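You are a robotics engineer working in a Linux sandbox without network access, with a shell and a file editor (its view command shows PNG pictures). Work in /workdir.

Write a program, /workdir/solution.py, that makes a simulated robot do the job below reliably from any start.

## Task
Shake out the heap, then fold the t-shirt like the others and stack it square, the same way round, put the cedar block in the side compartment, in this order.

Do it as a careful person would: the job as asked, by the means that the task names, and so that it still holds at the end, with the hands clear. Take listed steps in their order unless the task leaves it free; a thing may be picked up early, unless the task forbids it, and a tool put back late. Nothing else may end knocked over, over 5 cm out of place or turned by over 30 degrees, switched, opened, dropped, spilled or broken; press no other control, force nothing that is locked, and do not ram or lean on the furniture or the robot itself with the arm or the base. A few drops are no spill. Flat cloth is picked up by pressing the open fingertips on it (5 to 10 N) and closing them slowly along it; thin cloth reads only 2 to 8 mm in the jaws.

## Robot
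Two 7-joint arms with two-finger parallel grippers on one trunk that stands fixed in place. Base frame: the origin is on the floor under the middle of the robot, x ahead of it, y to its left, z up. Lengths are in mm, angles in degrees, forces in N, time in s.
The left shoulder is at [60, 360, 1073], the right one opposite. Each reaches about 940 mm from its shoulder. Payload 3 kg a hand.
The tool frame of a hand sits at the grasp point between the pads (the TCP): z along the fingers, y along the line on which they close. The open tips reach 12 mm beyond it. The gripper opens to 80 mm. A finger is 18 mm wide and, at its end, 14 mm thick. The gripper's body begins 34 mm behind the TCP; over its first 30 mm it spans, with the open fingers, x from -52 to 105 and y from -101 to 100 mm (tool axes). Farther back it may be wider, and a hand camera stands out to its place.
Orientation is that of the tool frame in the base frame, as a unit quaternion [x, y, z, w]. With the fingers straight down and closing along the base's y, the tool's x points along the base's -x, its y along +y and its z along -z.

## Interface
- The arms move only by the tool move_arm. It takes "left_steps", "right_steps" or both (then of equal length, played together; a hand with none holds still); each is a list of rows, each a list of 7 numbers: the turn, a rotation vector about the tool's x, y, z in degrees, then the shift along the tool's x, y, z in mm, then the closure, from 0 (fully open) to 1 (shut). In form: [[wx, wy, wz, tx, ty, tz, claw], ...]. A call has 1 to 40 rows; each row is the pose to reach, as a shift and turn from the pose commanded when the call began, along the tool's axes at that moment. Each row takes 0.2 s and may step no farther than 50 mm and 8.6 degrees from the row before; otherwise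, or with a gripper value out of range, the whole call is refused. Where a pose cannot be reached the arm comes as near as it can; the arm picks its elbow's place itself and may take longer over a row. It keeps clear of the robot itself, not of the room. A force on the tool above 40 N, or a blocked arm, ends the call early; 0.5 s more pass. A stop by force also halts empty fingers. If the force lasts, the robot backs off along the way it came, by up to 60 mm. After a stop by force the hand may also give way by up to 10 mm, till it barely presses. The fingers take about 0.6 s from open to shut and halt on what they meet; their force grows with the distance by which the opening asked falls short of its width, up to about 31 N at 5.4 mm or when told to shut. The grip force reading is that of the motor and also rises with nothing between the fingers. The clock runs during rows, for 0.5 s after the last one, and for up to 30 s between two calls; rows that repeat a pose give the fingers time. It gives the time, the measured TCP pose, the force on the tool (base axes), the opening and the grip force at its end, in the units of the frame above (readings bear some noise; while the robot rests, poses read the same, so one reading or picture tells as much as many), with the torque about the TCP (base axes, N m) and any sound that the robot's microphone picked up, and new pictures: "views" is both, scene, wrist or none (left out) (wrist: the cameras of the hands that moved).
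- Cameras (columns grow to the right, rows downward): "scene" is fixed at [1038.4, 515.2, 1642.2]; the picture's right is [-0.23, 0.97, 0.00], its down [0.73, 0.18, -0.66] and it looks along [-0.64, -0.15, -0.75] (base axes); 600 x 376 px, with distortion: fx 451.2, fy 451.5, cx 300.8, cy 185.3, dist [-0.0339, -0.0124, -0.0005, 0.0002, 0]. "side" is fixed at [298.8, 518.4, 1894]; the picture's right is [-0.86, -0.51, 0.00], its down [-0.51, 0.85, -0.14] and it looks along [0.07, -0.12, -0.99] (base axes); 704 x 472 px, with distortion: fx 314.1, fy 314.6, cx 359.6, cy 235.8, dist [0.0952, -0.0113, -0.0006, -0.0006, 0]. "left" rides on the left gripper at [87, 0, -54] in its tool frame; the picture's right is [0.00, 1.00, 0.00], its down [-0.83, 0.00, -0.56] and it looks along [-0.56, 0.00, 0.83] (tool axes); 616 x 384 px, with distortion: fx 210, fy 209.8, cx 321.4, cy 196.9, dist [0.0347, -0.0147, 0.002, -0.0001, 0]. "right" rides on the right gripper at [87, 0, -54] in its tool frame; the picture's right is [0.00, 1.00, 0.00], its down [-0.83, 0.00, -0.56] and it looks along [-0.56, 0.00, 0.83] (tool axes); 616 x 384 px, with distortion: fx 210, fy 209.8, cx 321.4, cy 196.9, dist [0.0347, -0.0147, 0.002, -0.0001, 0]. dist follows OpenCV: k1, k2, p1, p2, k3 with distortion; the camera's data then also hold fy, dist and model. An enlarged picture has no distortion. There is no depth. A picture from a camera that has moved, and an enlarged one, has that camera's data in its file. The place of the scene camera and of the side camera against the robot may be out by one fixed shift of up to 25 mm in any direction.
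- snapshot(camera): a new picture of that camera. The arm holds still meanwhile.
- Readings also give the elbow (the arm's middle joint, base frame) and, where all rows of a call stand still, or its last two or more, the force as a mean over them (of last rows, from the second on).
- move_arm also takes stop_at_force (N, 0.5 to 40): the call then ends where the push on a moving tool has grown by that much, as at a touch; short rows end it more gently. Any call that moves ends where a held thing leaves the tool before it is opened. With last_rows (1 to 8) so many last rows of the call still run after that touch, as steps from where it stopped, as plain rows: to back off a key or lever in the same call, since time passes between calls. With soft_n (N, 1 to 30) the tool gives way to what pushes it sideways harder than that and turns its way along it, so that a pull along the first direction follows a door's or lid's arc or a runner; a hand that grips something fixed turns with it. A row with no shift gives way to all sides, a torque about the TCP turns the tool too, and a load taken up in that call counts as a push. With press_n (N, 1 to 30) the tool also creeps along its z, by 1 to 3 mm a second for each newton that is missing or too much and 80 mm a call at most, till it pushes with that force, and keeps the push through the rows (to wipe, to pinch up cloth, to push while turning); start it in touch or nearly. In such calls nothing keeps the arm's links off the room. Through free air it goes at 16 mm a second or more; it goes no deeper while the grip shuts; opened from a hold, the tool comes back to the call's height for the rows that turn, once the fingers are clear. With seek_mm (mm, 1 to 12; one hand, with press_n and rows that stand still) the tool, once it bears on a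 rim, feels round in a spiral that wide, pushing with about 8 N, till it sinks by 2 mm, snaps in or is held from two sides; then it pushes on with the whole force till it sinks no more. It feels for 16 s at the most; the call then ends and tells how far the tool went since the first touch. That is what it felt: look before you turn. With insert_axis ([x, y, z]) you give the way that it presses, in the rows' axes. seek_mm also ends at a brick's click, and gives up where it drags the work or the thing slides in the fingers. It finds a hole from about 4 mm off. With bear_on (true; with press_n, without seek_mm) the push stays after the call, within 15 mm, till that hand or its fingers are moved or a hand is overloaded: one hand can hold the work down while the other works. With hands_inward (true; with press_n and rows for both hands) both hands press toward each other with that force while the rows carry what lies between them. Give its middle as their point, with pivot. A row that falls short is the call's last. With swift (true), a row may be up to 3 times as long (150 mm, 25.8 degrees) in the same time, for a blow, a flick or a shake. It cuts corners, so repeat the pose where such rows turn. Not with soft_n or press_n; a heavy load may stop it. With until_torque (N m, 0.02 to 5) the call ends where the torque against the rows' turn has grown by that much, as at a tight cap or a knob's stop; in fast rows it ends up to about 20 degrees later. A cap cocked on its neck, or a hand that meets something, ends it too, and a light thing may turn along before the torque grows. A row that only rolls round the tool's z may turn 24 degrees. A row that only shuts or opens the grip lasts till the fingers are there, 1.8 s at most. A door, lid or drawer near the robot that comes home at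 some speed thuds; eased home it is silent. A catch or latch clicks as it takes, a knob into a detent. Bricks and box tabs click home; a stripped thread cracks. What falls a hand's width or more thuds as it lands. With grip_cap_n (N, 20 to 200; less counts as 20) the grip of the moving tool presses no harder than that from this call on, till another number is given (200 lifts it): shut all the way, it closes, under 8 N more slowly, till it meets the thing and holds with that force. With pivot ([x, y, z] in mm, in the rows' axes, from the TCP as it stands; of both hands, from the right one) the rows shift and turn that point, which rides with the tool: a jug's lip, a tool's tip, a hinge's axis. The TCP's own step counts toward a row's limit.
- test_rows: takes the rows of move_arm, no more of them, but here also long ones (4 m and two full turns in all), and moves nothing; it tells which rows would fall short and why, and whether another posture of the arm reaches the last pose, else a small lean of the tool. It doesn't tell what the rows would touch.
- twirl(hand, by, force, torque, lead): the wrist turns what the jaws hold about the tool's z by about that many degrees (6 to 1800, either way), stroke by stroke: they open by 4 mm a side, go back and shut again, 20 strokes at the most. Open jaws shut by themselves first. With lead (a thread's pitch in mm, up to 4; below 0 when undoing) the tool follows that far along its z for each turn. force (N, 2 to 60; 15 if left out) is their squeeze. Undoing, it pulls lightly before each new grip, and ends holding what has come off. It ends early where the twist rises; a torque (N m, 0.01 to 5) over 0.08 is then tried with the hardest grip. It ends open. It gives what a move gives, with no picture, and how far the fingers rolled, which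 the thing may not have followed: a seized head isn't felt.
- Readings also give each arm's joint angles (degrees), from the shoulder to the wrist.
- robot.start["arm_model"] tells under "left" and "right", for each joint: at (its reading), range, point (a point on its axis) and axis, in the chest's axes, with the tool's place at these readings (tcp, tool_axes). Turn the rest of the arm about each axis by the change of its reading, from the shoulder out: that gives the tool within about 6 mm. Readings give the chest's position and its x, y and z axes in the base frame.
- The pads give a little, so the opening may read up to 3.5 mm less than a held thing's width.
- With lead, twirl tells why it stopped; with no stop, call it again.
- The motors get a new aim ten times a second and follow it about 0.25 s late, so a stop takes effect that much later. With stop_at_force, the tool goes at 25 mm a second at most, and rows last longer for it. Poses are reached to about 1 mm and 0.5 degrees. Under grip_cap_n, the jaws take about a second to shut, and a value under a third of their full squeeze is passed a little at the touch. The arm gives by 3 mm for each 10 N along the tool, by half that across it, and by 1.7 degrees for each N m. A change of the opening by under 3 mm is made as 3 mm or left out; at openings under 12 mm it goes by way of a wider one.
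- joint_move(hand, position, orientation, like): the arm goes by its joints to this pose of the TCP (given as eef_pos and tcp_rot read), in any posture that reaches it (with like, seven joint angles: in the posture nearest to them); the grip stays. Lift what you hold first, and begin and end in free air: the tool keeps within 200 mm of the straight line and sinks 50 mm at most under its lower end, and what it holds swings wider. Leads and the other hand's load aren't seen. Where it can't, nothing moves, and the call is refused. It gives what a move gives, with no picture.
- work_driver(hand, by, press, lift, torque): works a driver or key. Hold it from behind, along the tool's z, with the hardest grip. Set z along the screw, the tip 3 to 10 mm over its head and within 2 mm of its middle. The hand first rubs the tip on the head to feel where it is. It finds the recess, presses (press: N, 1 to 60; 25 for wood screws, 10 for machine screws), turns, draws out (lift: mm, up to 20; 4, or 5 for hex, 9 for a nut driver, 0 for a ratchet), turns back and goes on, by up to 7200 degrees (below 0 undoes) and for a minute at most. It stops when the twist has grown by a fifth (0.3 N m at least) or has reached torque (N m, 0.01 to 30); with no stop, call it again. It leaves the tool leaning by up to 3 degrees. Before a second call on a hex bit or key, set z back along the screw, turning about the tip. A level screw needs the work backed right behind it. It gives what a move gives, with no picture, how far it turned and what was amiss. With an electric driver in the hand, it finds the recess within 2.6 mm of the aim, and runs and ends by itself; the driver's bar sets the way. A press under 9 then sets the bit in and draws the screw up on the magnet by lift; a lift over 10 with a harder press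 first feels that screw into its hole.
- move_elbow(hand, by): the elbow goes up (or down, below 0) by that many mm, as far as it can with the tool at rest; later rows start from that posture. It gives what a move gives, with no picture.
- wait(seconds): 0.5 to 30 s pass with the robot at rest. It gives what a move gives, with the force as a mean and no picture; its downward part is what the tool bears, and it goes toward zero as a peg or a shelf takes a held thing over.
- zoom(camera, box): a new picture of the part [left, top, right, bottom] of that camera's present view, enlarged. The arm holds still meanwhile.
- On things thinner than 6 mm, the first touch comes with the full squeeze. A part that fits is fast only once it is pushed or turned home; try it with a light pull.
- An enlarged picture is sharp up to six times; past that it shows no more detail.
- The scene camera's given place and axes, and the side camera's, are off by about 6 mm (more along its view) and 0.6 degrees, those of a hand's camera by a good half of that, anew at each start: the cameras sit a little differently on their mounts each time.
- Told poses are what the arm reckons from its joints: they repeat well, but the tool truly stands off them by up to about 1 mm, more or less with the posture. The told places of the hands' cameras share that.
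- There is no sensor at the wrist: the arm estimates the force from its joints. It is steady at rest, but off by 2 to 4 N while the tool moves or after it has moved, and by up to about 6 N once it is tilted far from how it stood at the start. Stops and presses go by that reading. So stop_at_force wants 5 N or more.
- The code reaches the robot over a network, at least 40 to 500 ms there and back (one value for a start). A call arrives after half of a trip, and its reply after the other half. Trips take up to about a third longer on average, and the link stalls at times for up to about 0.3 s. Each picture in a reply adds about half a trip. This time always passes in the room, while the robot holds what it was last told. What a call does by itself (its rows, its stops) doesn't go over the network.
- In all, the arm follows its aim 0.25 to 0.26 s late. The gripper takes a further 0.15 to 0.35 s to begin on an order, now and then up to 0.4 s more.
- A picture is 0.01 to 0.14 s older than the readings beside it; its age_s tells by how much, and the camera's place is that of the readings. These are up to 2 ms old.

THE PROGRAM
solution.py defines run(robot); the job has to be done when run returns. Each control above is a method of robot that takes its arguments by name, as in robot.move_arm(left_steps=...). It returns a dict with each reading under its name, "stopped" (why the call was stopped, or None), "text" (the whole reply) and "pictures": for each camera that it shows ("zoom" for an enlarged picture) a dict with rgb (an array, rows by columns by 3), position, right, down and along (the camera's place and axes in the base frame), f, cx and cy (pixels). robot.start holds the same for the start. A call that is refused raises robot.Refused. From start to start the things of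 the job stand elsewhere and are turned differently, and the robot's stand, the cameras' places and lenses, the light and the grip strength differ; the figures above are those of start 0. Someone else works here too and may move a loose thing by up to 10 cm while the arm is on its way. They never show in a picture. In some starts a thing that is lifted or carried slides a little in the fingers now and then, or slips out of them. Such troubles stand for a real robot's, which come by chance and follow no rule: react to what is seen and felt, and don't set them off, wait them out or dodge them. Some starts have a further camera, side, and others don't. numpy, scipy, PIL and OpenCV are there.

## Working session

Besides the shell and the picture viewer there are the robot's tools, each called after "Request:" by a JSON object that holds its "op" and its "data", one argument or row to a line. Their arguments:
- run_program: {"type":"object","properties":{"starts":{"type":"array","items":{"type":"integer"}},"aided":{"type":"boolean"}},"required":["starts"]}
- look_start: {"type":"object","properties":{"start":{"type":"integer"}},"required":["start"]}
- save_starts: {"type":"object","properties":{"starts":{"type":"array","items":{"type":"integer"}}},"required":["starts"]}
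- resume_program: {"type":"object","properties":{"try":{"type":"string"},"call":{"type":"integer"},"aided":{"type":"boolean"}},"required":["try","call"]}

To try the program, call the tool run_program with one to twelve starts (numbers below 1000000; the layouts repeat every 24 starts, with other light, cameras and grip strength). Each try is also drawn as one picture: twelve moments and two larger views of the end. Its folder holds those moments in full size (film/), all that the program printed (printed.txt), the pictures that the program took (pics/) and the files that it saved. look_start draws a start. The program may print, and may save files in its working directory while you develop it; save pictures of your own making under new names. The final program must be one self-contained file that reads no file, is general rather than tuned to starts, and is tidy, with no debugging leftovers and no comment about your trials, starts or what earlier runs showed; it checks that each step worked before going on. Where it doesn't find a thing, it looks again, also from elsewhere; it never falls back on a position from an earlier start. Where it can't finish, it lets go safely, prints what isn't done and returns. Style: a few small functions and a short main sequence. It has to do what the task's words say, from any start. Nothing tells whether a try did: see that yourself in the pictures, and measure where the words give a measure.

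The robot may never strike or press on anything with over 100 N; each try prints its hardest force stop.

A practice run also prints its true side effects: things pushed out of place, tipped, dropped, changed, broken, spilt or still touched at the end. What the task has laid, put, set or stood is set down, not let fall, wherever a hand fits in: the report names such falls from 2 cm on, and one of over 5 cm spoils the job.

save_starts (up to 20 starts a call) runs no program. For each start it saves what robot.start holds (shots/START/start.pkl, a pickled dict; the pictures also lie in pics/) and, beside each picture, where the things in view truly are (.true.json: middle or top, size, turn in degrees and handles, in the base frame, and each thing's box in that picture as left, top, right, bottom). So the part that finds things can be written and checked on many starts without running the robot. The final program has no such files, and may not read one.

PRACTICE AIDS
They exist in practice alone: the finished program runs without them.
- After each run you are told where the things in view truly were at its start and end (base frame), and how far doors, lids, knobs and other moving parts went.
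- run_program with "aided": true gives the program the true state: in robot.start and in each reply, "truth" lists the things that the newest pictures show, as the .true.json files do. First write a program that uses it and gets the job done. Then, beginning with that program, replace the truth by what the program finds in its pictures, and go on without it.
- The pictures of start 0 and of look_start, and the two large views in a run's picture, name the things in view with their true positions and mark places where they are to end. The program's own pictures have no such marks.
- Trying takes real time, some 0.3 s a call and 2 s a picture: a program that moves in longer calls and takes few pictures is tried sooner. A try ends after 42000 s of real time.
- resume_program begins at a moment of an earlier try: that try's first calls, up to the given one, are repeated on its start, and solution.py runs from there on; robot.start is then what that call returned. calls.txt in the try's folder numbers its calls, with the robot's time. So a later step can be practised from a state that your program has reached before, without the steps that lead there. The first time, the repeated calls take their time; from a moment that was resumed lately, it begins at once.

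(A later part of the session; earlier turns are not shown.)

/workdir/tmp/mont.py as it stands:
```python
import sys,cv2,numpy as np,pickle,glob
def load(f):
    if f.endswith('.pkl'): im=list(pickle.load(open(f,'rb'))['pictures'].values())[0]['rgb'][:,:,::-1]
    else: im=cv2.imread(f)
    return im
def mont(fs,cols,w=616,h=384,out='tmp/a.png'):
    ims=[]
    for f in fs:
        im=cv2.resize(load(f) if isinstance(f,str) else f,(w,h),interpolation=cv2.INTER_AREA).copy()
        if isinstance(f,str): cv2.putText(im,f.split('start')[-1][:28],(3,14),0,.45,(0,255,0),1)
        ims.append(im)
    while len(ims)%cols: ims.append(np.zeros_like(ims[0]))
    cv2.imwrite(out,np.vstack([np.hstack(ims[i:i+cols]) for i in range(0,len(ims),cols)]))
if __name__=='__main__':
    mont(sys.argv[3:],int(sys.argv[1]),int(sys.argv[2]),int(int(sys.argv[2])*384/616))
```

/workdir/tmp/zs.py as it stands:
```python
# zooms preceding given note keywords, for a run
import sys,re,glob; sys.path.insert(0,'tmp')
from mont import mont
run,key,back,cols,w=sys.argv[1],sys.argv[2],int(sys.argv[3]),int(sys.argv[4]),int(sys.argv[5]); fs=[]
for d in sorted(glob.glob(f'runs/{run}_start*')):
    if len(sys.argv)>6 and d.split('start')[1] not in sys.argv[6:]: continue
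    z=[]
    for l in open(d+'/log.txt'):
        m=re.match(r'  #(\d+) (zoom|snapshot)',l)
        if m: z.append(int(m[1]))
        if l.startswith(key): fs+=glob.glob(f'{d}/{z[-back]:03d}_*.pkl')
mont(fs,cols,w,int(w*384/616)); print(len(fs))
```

View /workdir/tmp/a.png

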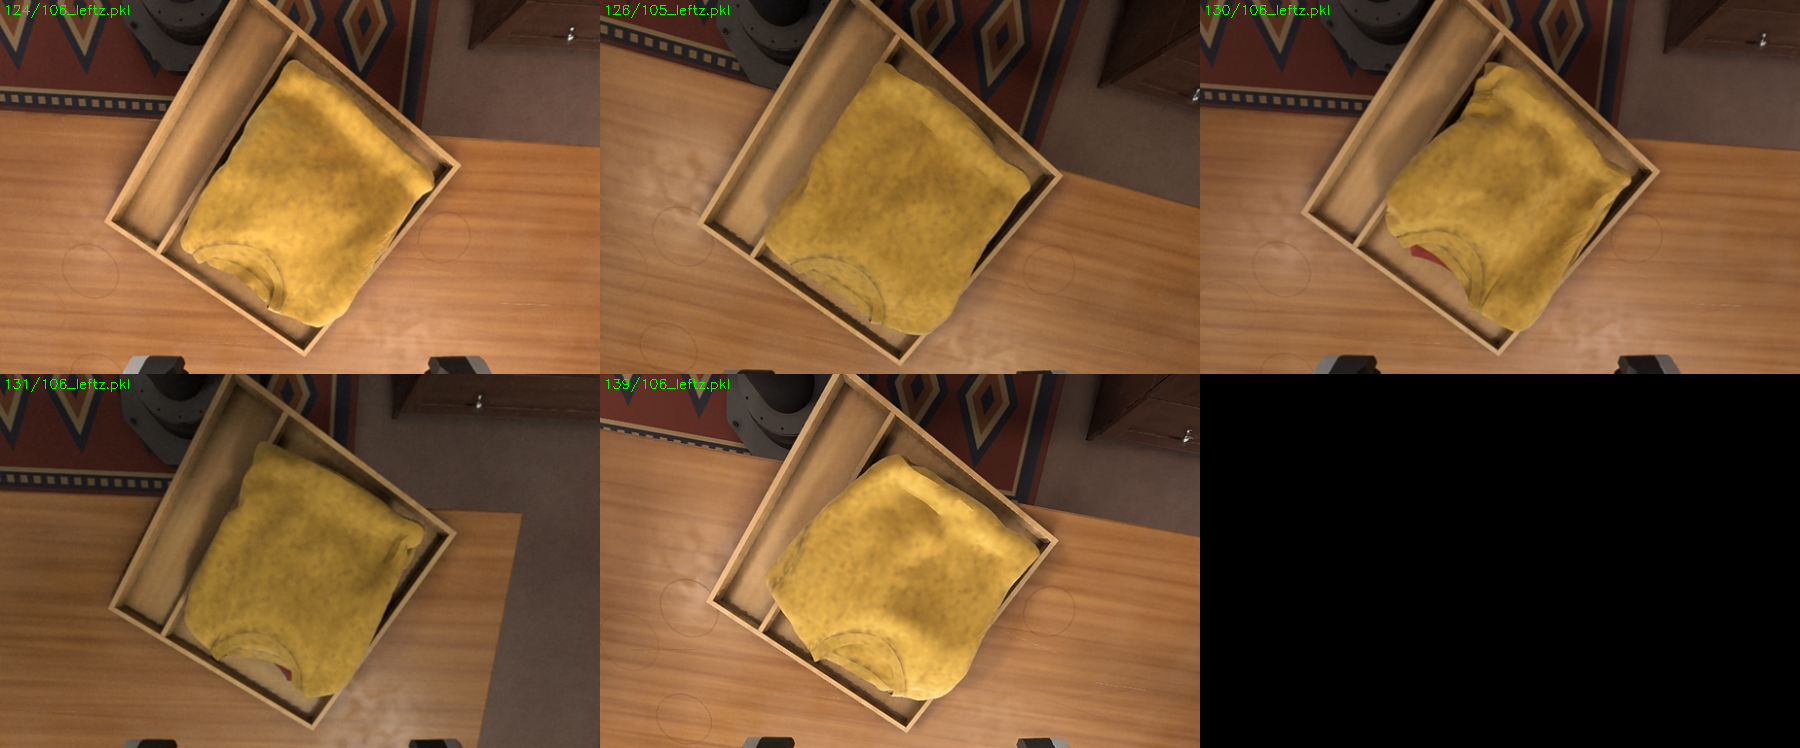

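View /workdir/runs/016_start124/film.png

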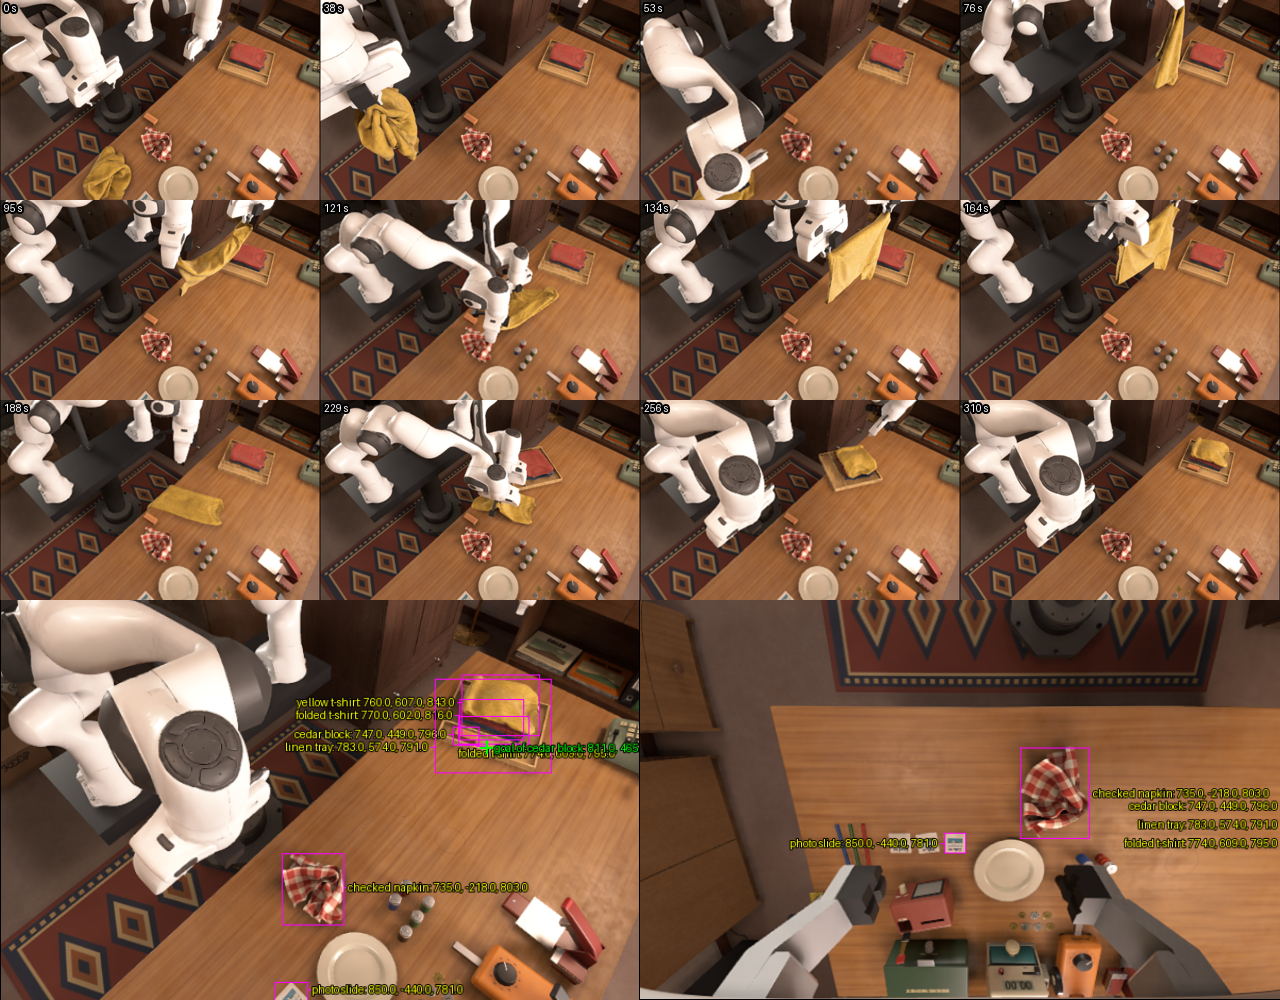

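```bash
cd /workdir && tail -32 runs/016_start121/log.txt | cut -c1-220; grep '^site\|^bench' runs/016_start121/log.txt
```

```text
  #29 t=68.2 (2300) 8 R[564 136 796] F[-3  1 10] o6.1 j[43 48  2 88 -2 43  1] 
site [527.3 305.3 -73.6] [ 87 237  95  63  80 278  92 264]
  #30 move_arm None [[572, 131, 1329], [588, 111, 1089], [663, 107, 860], [523, 80, 1049]] [588 227 895] 0.13 1345.0
  #30 t=71.8 (2500) 13 R[ 567  139 1346] F[ 0  0 -2] o2.2 j[42 26  5 47 -3 86  1] 
  #31 move_arm None [[571, 131, 1328], [585, 115, 1088], [658, 128, 857], [522, 78, 1046]] [574 228 894] 0.13 1345.0
  #31 t=75.0 (2573) 8 R[ 566  139 1345] F[ 0  0 -2] o2.2 j[41 25  7 49 -3 86  1] 
  #32 move_arm None [[537, 301, 1262], [557, 276, 1025], [627, 302, 797], [487, 234, 985]] [518 376 825] 0.14 1281.0
  #32 t=77.0 (2657) 7 R[ 528  305 1279] F[-1  0  0] o2.2 j[51 33  6 54 -5 57  2] 
  #33 move_arm None [[622, -13, 975], [634, 106, 802], [629, 331, 781], [517, 128, 781]] [546 355 816] 0.32 992.0
  #33 t=80.4 (2758) 13 R[618  -2 990] F[0 1 0] o2.2 j[ 31  23   2 100  -1  54 -22] 
  #34 t=82.3 (2823) 5 L[ 600  242 1047] F[ 1 -2  1] o79.9 j[12 15  0 99  0 87  0] 
  #35 zoom left [[622, -13, 975], [633, 106, 802], [629, 331, 781], [517, 128, 781]] [547 355 816] 0.31 992.0
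tip left [559.2 367.3]
  #36 t=84.5 (2957) 3 L[559 369 933] F[ 0 -2  1] o40.0 j[  5   4  -6 137   1  39  -1] 
  #37 t=86.1 (3032) 4 L[559 368 813] F[-3 -3  6] o39.6 j[  4  20  -5 137   4  23  -2] stopped in row 4 (left hand): the force on the tool passed its limit at 124 N (the readings are from after the
Traceback (most recent call last):
  File "solution.py", line 1079, in run
    spread(bench)
    ~~~~~~^^^^^^^
  File "solution.py", line 861, in spread
    take_edge(bench, "left", place(site, 50), site[2] + 180)
    ~~~~~~~~~^^^^^^^^^^^^^^^^^^^^^^^^^^^^^^^^^^^^^^^^^^^^^^^
  File "solution.py", line 812, in take_edge
    pinch(bench.arms, {hand: gripping(hand, above(point, 24), out + 90, out)})
    ~~~~~^^^^^^^^^^^^^^^^^^^^^^^^^^^^^^^^^^^^^^^^^^^^^^^^^^^^^^^^^^^^^^^^^^^^^
  File "solution.py", line 722, in pinch
    arms.move({h: [q] for h, q in poses.items()}, step=35)
    ~~~~~~~~~^^^^^^^^^^^^^^^^^^^^^^^^^^^^^^^^^^^^^^^^^^^^^
  File "solution.py", line 242, in move
    raise Failure(stopped)
<run_path>.Failure: stopped in row 4 (left hand): the force on the tool passed its limit at 124 N (the readings are from after the stop); the commanded pose is now the measured one

bench [625.7 570.  282. ] [611.5 596.  374. ] [ 555.2 -375.5] [481.  -99.5  10. ]
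site [ 672.2  111.5   31.6  505.3  402.4 -116.3] [ 29  64 437  52 302 244  39 146 146  71 118 164 189  67 112  71  71  45  46  44]
site [640.5  24.4 118.2] [204  71  90  68 129  68 117]
site [527.3 305.3 -73.6] [ 87 237  95  63  80 278  92 264]
```

```bash
cd /workdir && grep -v 'move_arm None' runs/016_start125/log.txt | tail -42 | head -28| cut -c1-200; grep '^site\|^bench' runs/016_start125/log.txt; ls runs/016_start125 runs/016_start125/pics | tr '\n' ' '
```

```text
  #37 t=87.3 (2583) 4 L[688 254 805] F[2 0 2] o40.0 j[  7  37   2 107  -2  36   1] 
  #38 t=91.2 (2746) 8 L[689 253 795] F[ 0  0 10] o2.1 j[  7  39   2 107  -2  34   1] 
site [615.2 214.  -14.6] [ 90 153 323  89 109 190  83]
  #39 t=94.5 (2976) 10 L[ 678  276 1205] F[4 2 1] o2.1 j[ 6 10  3 86 -1 81 -2] R[ 828   -3 1209] F[-1  4  3] o2.9 j[ 18  41  13  52 -10  52 -20] 
  #40 t=97.4 (3093) 10 L[ 752  344 1210] F[ 2 -1  1] o2.0 j[ -1  25   4  64  -2  88 -50] R[ 672   34 1210] F[-2  0  1] o2.9 j[28 34  8 51 -5 90 29] 
  #41 t=102.0 (3270) 3 L[ 777  434 1209] F[ 0 -4  1] o2.0 j[ -7  31   2  55  -1  88 -58] R[ 647  -56 1210] F[ 1  4 -1] o3.1 j[21 18  8 75 -2 84 23] 
taut 330 507
  #42 t=103.1 (3310) 1 L[ 774  430 1211] F[ 1 -2  2] o2.0 j[ -7  30   2  57  -1  87 -58] R[ 650  -52 1211] F[0 3 0] o2.9 j[22 19  8 74 -2 85 23] 
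  #43 t=105.5 (3405) 8 L[ 774  430 1211] F[ 0 -3  2] o2.0 j[ -7  30   3  58  -1  86 -58] R[ 649  -53 1211] F[0 4 2] o2.9 j[21 19  8 74 -2 85 23] 
  #44 t=109.3 (3490) 15 L[871 402 905] F[ 3 -3  1] o2.0 j[ -4  60   3  50  -3  64 -55] R[746 -75 907] F[0 3 2] o2.9 j[18 44  6 79 -5 54 19] 
  #45 t=110.7 (3550) 1 L[871 404 904] F[3 0 1] o23.9 j[ -4  60   3  50  -3  64 -55] 
  #46 t=112.7 (3642) 4 L[ 866  403 1034] F[2 0 4] o79.9 j[ -4  58   3  36  -3  81 -55] 
  #47 t=114.2 (3714) 4 L[ 725  214 1056] F[1 0 1] o79.9 j[13 35  0 68  0 90  0] 
  #48 zoom left [[752, -72, 890], [755, 49, 781], [895, 195, 785], [572, 93, 782]] [801 225 782] 0.44 906.0
tip left [722.9 194.8]
  #49 t=115.8 (3795) 2 L[722 194 934] F[2 1 2] o40.0 j[13 32  1 94  0 55  0] 
  #50 t=117.4 (3859) 4 L[724 195 804] F[2 0 3] o40.0 j[13 44  1 94  0 42  0] 
  #51 t=125.3 (4065) 8 L[724 194 794] F[-1  1 10] o0.0 j[13 45  1 94  0 41  0] 
  #52 t=127.4 (4123) 1 L[724 195 795] F[2 1 4] o39.9 j[13 45  1 94  0 41  0] 
  #53 t=128.2 (4145) 1 L[722 195 815] F[2 0 2] o40.0 j[14 42  0 95 -1 42  0] 
  #54 t=129.1 (4169) 1 L[723 194 804] F[2 0 2] o40.0 j[13 44  1 94  0 42  0] 
  #55 t=141.4 (4527) 8 L[724 193 794] F[1 1 9] o0.0 j[13 45  1 94  0 41  0] 
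  #56 t=143.2 (4580) 1 L[724 193 795] F[2 2 6] o39.9 j[13 45  1 94  0 41  0] 
  #57 t=144.2 (4628) 1 L[722 196 816] F[2 1 1] o40.0 j[14 42  1 95 -1 42  1] 
  #58 t=145.1 (4666) 1 L[723 195 804] F[2 0 2] o40.0 j[13 44  1 94 -1 42  0] 
  #59 t=153.0 (4892) 8 L[724 194 794] F[-1  0 11] o0.0 j[13 45  1 94 -1 41  0] 
  #60 t=154.8 (4939) 1 L[725 194 795] F[2 1 4] o39.9 j[13 45  1 94 -1 41  0] 
  #61 t=155.7 (4959) 1 L[722 196 813] F[ 1 -1  0] o40.0 j[14 43  0 95 -1 42  1] 
bench [780.  639.1 281.5] [765.7 665.4 373.5] [ 697.3 -388.7] [614. -54.   0.]
site [ 705.7   93.9   15.5  619.7  390.3 -122.3] [  3  17 236   2 232 219  51  29 185   7 130 246 190  20  11  55 171 163  -6  44]
site [ 688.8 -280.   -95.8] [254 217 178  65  74  76 674]
site [629.7 283.7 -55. ] [ 40  56 200  38  37 325 116 187]
site [615.2 214.  -14.6] [ 90 153 323  89 109 190  83]
runs/016_start125: 001_left.pkl 002_right.pkl 004_left.pkl 005_right.pkl 007_left.pkl 008_right.pkl 010_left.pkl 011_right.pkl 012_leftz.pkl 014_rightz.pkl 026_rightz.pkl 035_leftz.pkl 048_leftz.pkl calls.txt film film.png log.txt pics printed.txt solution.py  runs/016_start125/pics: 000_left.json 000_left.png 000_right.json 000_right.png 000_scene.json 000_scene.png 000_side.json 000_side.png 001_left.json 001_left.png 002_right.json 002_right.png 004_left.json 004_left.png 005_right.json 005_right.png 008_left.json 008_left.png 009_right.json 009_right.png 011_left.json 011_left.png 012_right.json 012_right.png 013_zoom.json 013_zoom.png 016_zoom.json 016_zoom.png 022_scene.json 022_scene.png 023_scene.json 023_scene.png 024_scene.json 024_scene.png 025_scene.json 025_scene.png 030_zoom.json 030_zoom.png 036_scene.json 036_scene.png 037_scene.json 037_scene.png 038_scene.json 038_scene.png 039_scene.json 039_scene.png 041_zoom.json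 041_zoom.png 046_scene.json 046_scene.png 047_scene.json 047_scene.png 048_scene.json 048_scene.png 050_scene.json 050_scene.png 051_scene.json 051_scene.png 055_zoom.json 055_zoom.png 
```

```bash
cd /workdir && python3 tmp/zs.py 016 tip 1 6 320
```

```text
38
```

View /workdir/tmp/a.png

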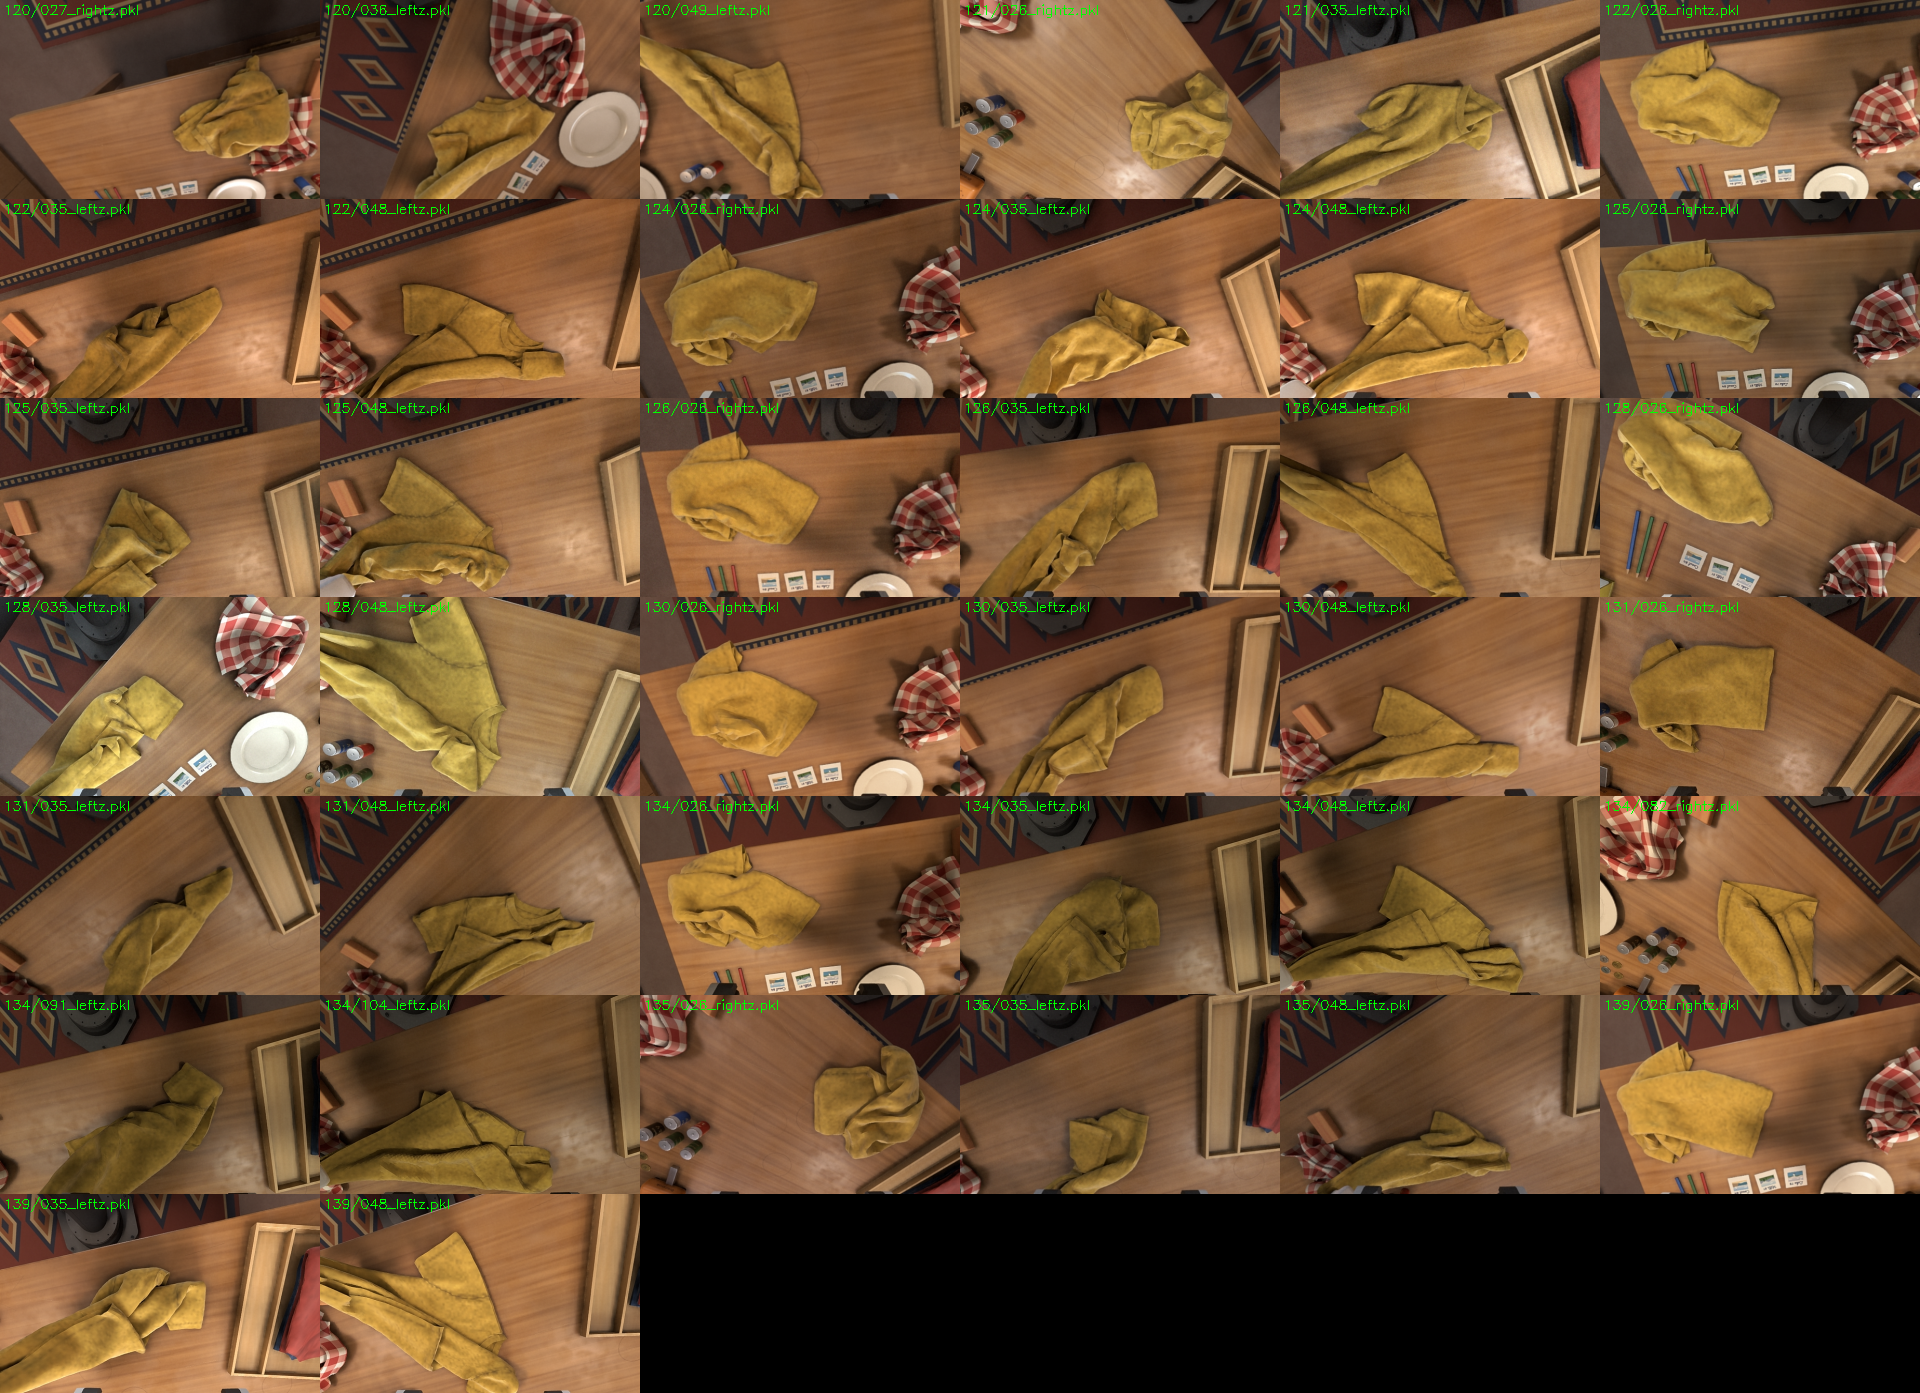

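```bash
cd /workdir && for n in 135 121 124; do sed -n '/^bench/,/^tip/p' runs/016_start$n/log.txt | cut -c1-170 | tail -19; done; python3 - <<'E'
import sys,glob; sys.path.insert(0,'tmp')
from mont import mont
fs=sorted(glob.glob('runs/016_start135/pics/0[1-5]*_scene.png'))[:12]
mont(fs,4,450,282)
E
```

```text
  #14 zoom right [[598, -551, 781], [636, -606, 781], [660, -640, 785], [545, -488, 781]] [ 625 -671  781] 0.24 853.0
  #15 t=28.3 (130) 4 R[ 619 -557  922] F[1 0 3] o80.1 j[-12  19  -8 117   3  44  -2] 
  #16 t=29.3 (148) 2 R[ 620 -556  861] F[1 0 2] o80.1 j[-13  25  -7 118   5  37  -4] 
  #17 t=31.5 (240) 1 R[ 620 -556  822] F[2 1 4] o80.1 j[-13  30  -6 118   6  33  -4] 
  #18 t=34.7 (426) 1 R[ 620 -557  822] F[2 0 4] o10.5 j[-13  30  -6 118   6  33  -4] 
site [723.5 -76.4 113.9] [178  77  79  68 117  67  84]
  #19 move_arm None [[592, -494, 1113], [561, -519, 1118], [684, -575, 1268], [541, -516, 1237]] [ 649 -612 1235] 0.12 1372.0
  #19 t=38.1 (613) 12 R[ 621 -556 1350] F[0 1 1] o10.5 j[-12  14  -9  59   2 105  -1] 
  #20 move_arm None [[593, -498, 1111], [560, -525, 1116], [683, -578, 1268], [540, -518, 1236]] [ 650 -617 1236] 0.12 1372.0
  #20 t=40.9 (766) 8 R[ 621 -556 1350] F[1 0 1] o10.5 j[-12  14 -10  59   2 105  -1] 
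  #21 move_arm None [[664, -54, 838], [662, -93, 844], [782, -46, 995], [643, -116, 959]] [784 -99 963] 0.13 1101.0
  #21 t=45.3 (1160) 18 R[ 727  -78 1080] F[0 0 1] o10.2 j[16 31 10 75 -5 72  3] 
  #22 move_arm None [[607, 35, 782], [619, 9, 782], [685, 171, 788], [546, 75, 798]] [689 128 792] 0.23 846.0
  #22 t=48.4 (1352) 12 R[601 199 812] F[-1 -1  7] o10.2 j[ 40  60  10  64 -11  54  28] 
  #23 t=55.2 (1724) 1 R[601 201 813] F[0 0 2] o24.3 j[ 40  61  10  63 -11  54  27] 
  #24 t=57.1 (1799) 4 R[599 197 939] F[1 1 2] o79.8 j[ 39  49  11  65 -10  64  27] 
  #25 t=58.4 (1805) 3 R[ 672   18 1065] F[0 1 1] o79.8 j[25 39 12 62 -7 86  3] 
  #26 zoom right [[600, 60, 782], [611, 33, 782], [687, 213, 784], [517, 101, 792]] [688 157 789] 0.25 841.0
tip right [620.   45.2]
  #14 zoom right [[535, -369, 781], [565, -429, 781], [584, -467, 785], [492, -299, 781]] [ 544 -492  781] 0.24 853.0
  #15 t=26.3 (123) 4 R[ 554 -377  921] F[1 0 0] o79.9 j[ -1   4  -1 138   0  38   0] 
  #16 t=27.3 (141) 2 R[ 556 -377  863] F[ 0  1 -1] o79.9 j[ -1  12  -1 138   1  29   0] 
  #17 t=29.5 (242) 1 R[ 555 -376  822] F[0 0 1] o79.9 j[ -1  18  -1 138   1  24  -1] 
  #18 t=34.2 (504) 1 R[ 555 -377  822] F[0 0 1] o10.4 j[ -1  18  -1 138   1  24   0] 
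site [640.5  24.4 118.2] [204  71  90  68 129  68 117]
  #19 move_arm None [[556, -331, 1111], [561, -388, 1204], [591, -404, 1252], [496, -346, 1231]] [ 551 -446 1239] 0.15 1371.0
  #19 t=37.5 (692) 12 R[ 556 -379 1351] F[ 0  1 -1] o10.4 j[-1 -8 -1 87  0 98  0] 
  #20 move_arm None [[557, -335, 1107], [562, -385, 1202], [591, -401, 1251], [496, -349, 1226]] [ 554 -444 1235] 0.14 1370.0
  #20 t=40.0 (893) 8 R[ 556 -379 1350] F[ 1  1 -2] o10.4 j[-1 -8 -1 87  0 98  0] 
  #21 move_arm None [[617, 49, 835], [652, 21, 932], [682, 28, 980], [575, 9, 954]] [673 -26 963] 0.13 1101.0
  #21 t=44.1 (1214) 17 R[ 640   25 1080] F[1 0 0] o10.1 j[21 26 16 84 -8 69  4] 
  #22 move_arm None [[567, 123, 782], [569, 192, 809], [572, 246, 804], [461, 183, 796]] [565 199 813] 0.21 843.0
  #22 t=47.2 (1414) 12 R[499 291 814] F[ 1 -1  6] o10.4 j[ 48  63  14  60 -16  56  29] 
  #23 t=54.0 (1810) 1 R[499 292 817] F[0 2 0] o24.5 j[ 48  63  14  60 -16  56  29] 
  #24 t=55.9 (1876) 4 R[498 287 941] F[0 0 0] o79.9 j[ 46  52  16  61 -14  66  28] 
  #25 t=57.4 (1893) joint_move R[ 582  115 1065] F[ 0  1 -2] o79.9 j[42 35  0 68  0 83  0] 
  #26 zoom right [[567, 126, 782], [568, 191, 807], [574, 244, 801], [459, 186, 795]] [567 192 810] 0.22 851.0
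tip right [562.5 134.1]
  #14 zoom right [[640, -472, 781], [677, -528, 781], [700, -563, 785], [589, -408, 781]] [ 664 -593  781] 0.24 853.0
  #15 t=28.1 (148) 4 R[ 656 -482  922] F[1 1 0] o79.9 j[ -8  21  -3 114   1  45  -1] 
  #16 t=29.1 (163) 2 R[ 654 -480  863] F[-2  1  1] o79.9 j[ -9  27  -3 115   3  38  -2] 
  #17 t=31.4 (298) 1 R[ 656 -481  822] F[-1  2  1] o79.9 j[ -9  32  -3 114   2  35  -2] 
  #18 t=34.7 (499) 1 R[ 655 -481  822] F[0 1 1] o11.1 j[ -9  32  -3 114   3  34  -2] 
site [ 684.7 -381.8  -95.8] [245 178 180  65  74  76 718]
  #19 move_arm None [[644, -428, 1107], [683, -473, 1209], [719, -504, 1265], [594, -443, 1234]] [ 680 -540 1239] 0.14 1371.0
  #19 t=38.0 (711) 12 R[ 657 -478 1350] F[-1  1 -2] o11.1 j[ -8  18  -4  53   1 106   0] 
  #20 move_arm None [[641, -430, 1106], [682, -472, 1209], [719, -505, 1266], [593, -444, 1234]] [ 681 -542 1240] 0.14 1372.0
  #20 t=41.2 (943) 8 R[ 658 -479 1350] F[-1  0 -1] o11.1 j[ -8  18  -4  53   1 106   0] 
  #21 move_arm None [[661, -337, 839], [708, -370, 943], [751, -395, 999], [619, -360, 966]] [ 720 -437  972] 0.13 1105.0
  #21 t=43.9 (1200) 10 R[ 685 -381 1084] F[ 0  1 -1] o10.9 j[ -2  11   0 103   0  63   0] 
  #22 move_arm None [[646, -446, 788], [688, -575, 787], [717, -627, 782], [569, -593, 781]] [ 686 -644  786] 0.28 842.0
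  #22 t=47.0 (1386) 12 R[ 654 -686  814] F[0 2 7] o11.1 j[-24  41  -5  99   7  37 -31] 
  #23 t=49.3 (1542) 1 R[ 654 -687  815] F[1 0 3] o23.9 j[-24  41  -5  99   7  37 -32] 
  #24 t=51.3 (1620) 4 R[ 652 -684  940] F[0 1 1] o79.9 j[-22  28  -7 100   4  49 -29] 
  #25 t=52.8 (1628) 3 R[ 723 -502 1049] F[0 2 0] o79.9 j[-9 40 -5 60  3 98 -1] 
  #26 zoom right [[643, -447, 787], [688, -575, 786], [730, -671, 781], [567, -601, 781]] [ 704 -680  782] 0.32 855.0
tip right [ 639.2 -464.2]
```

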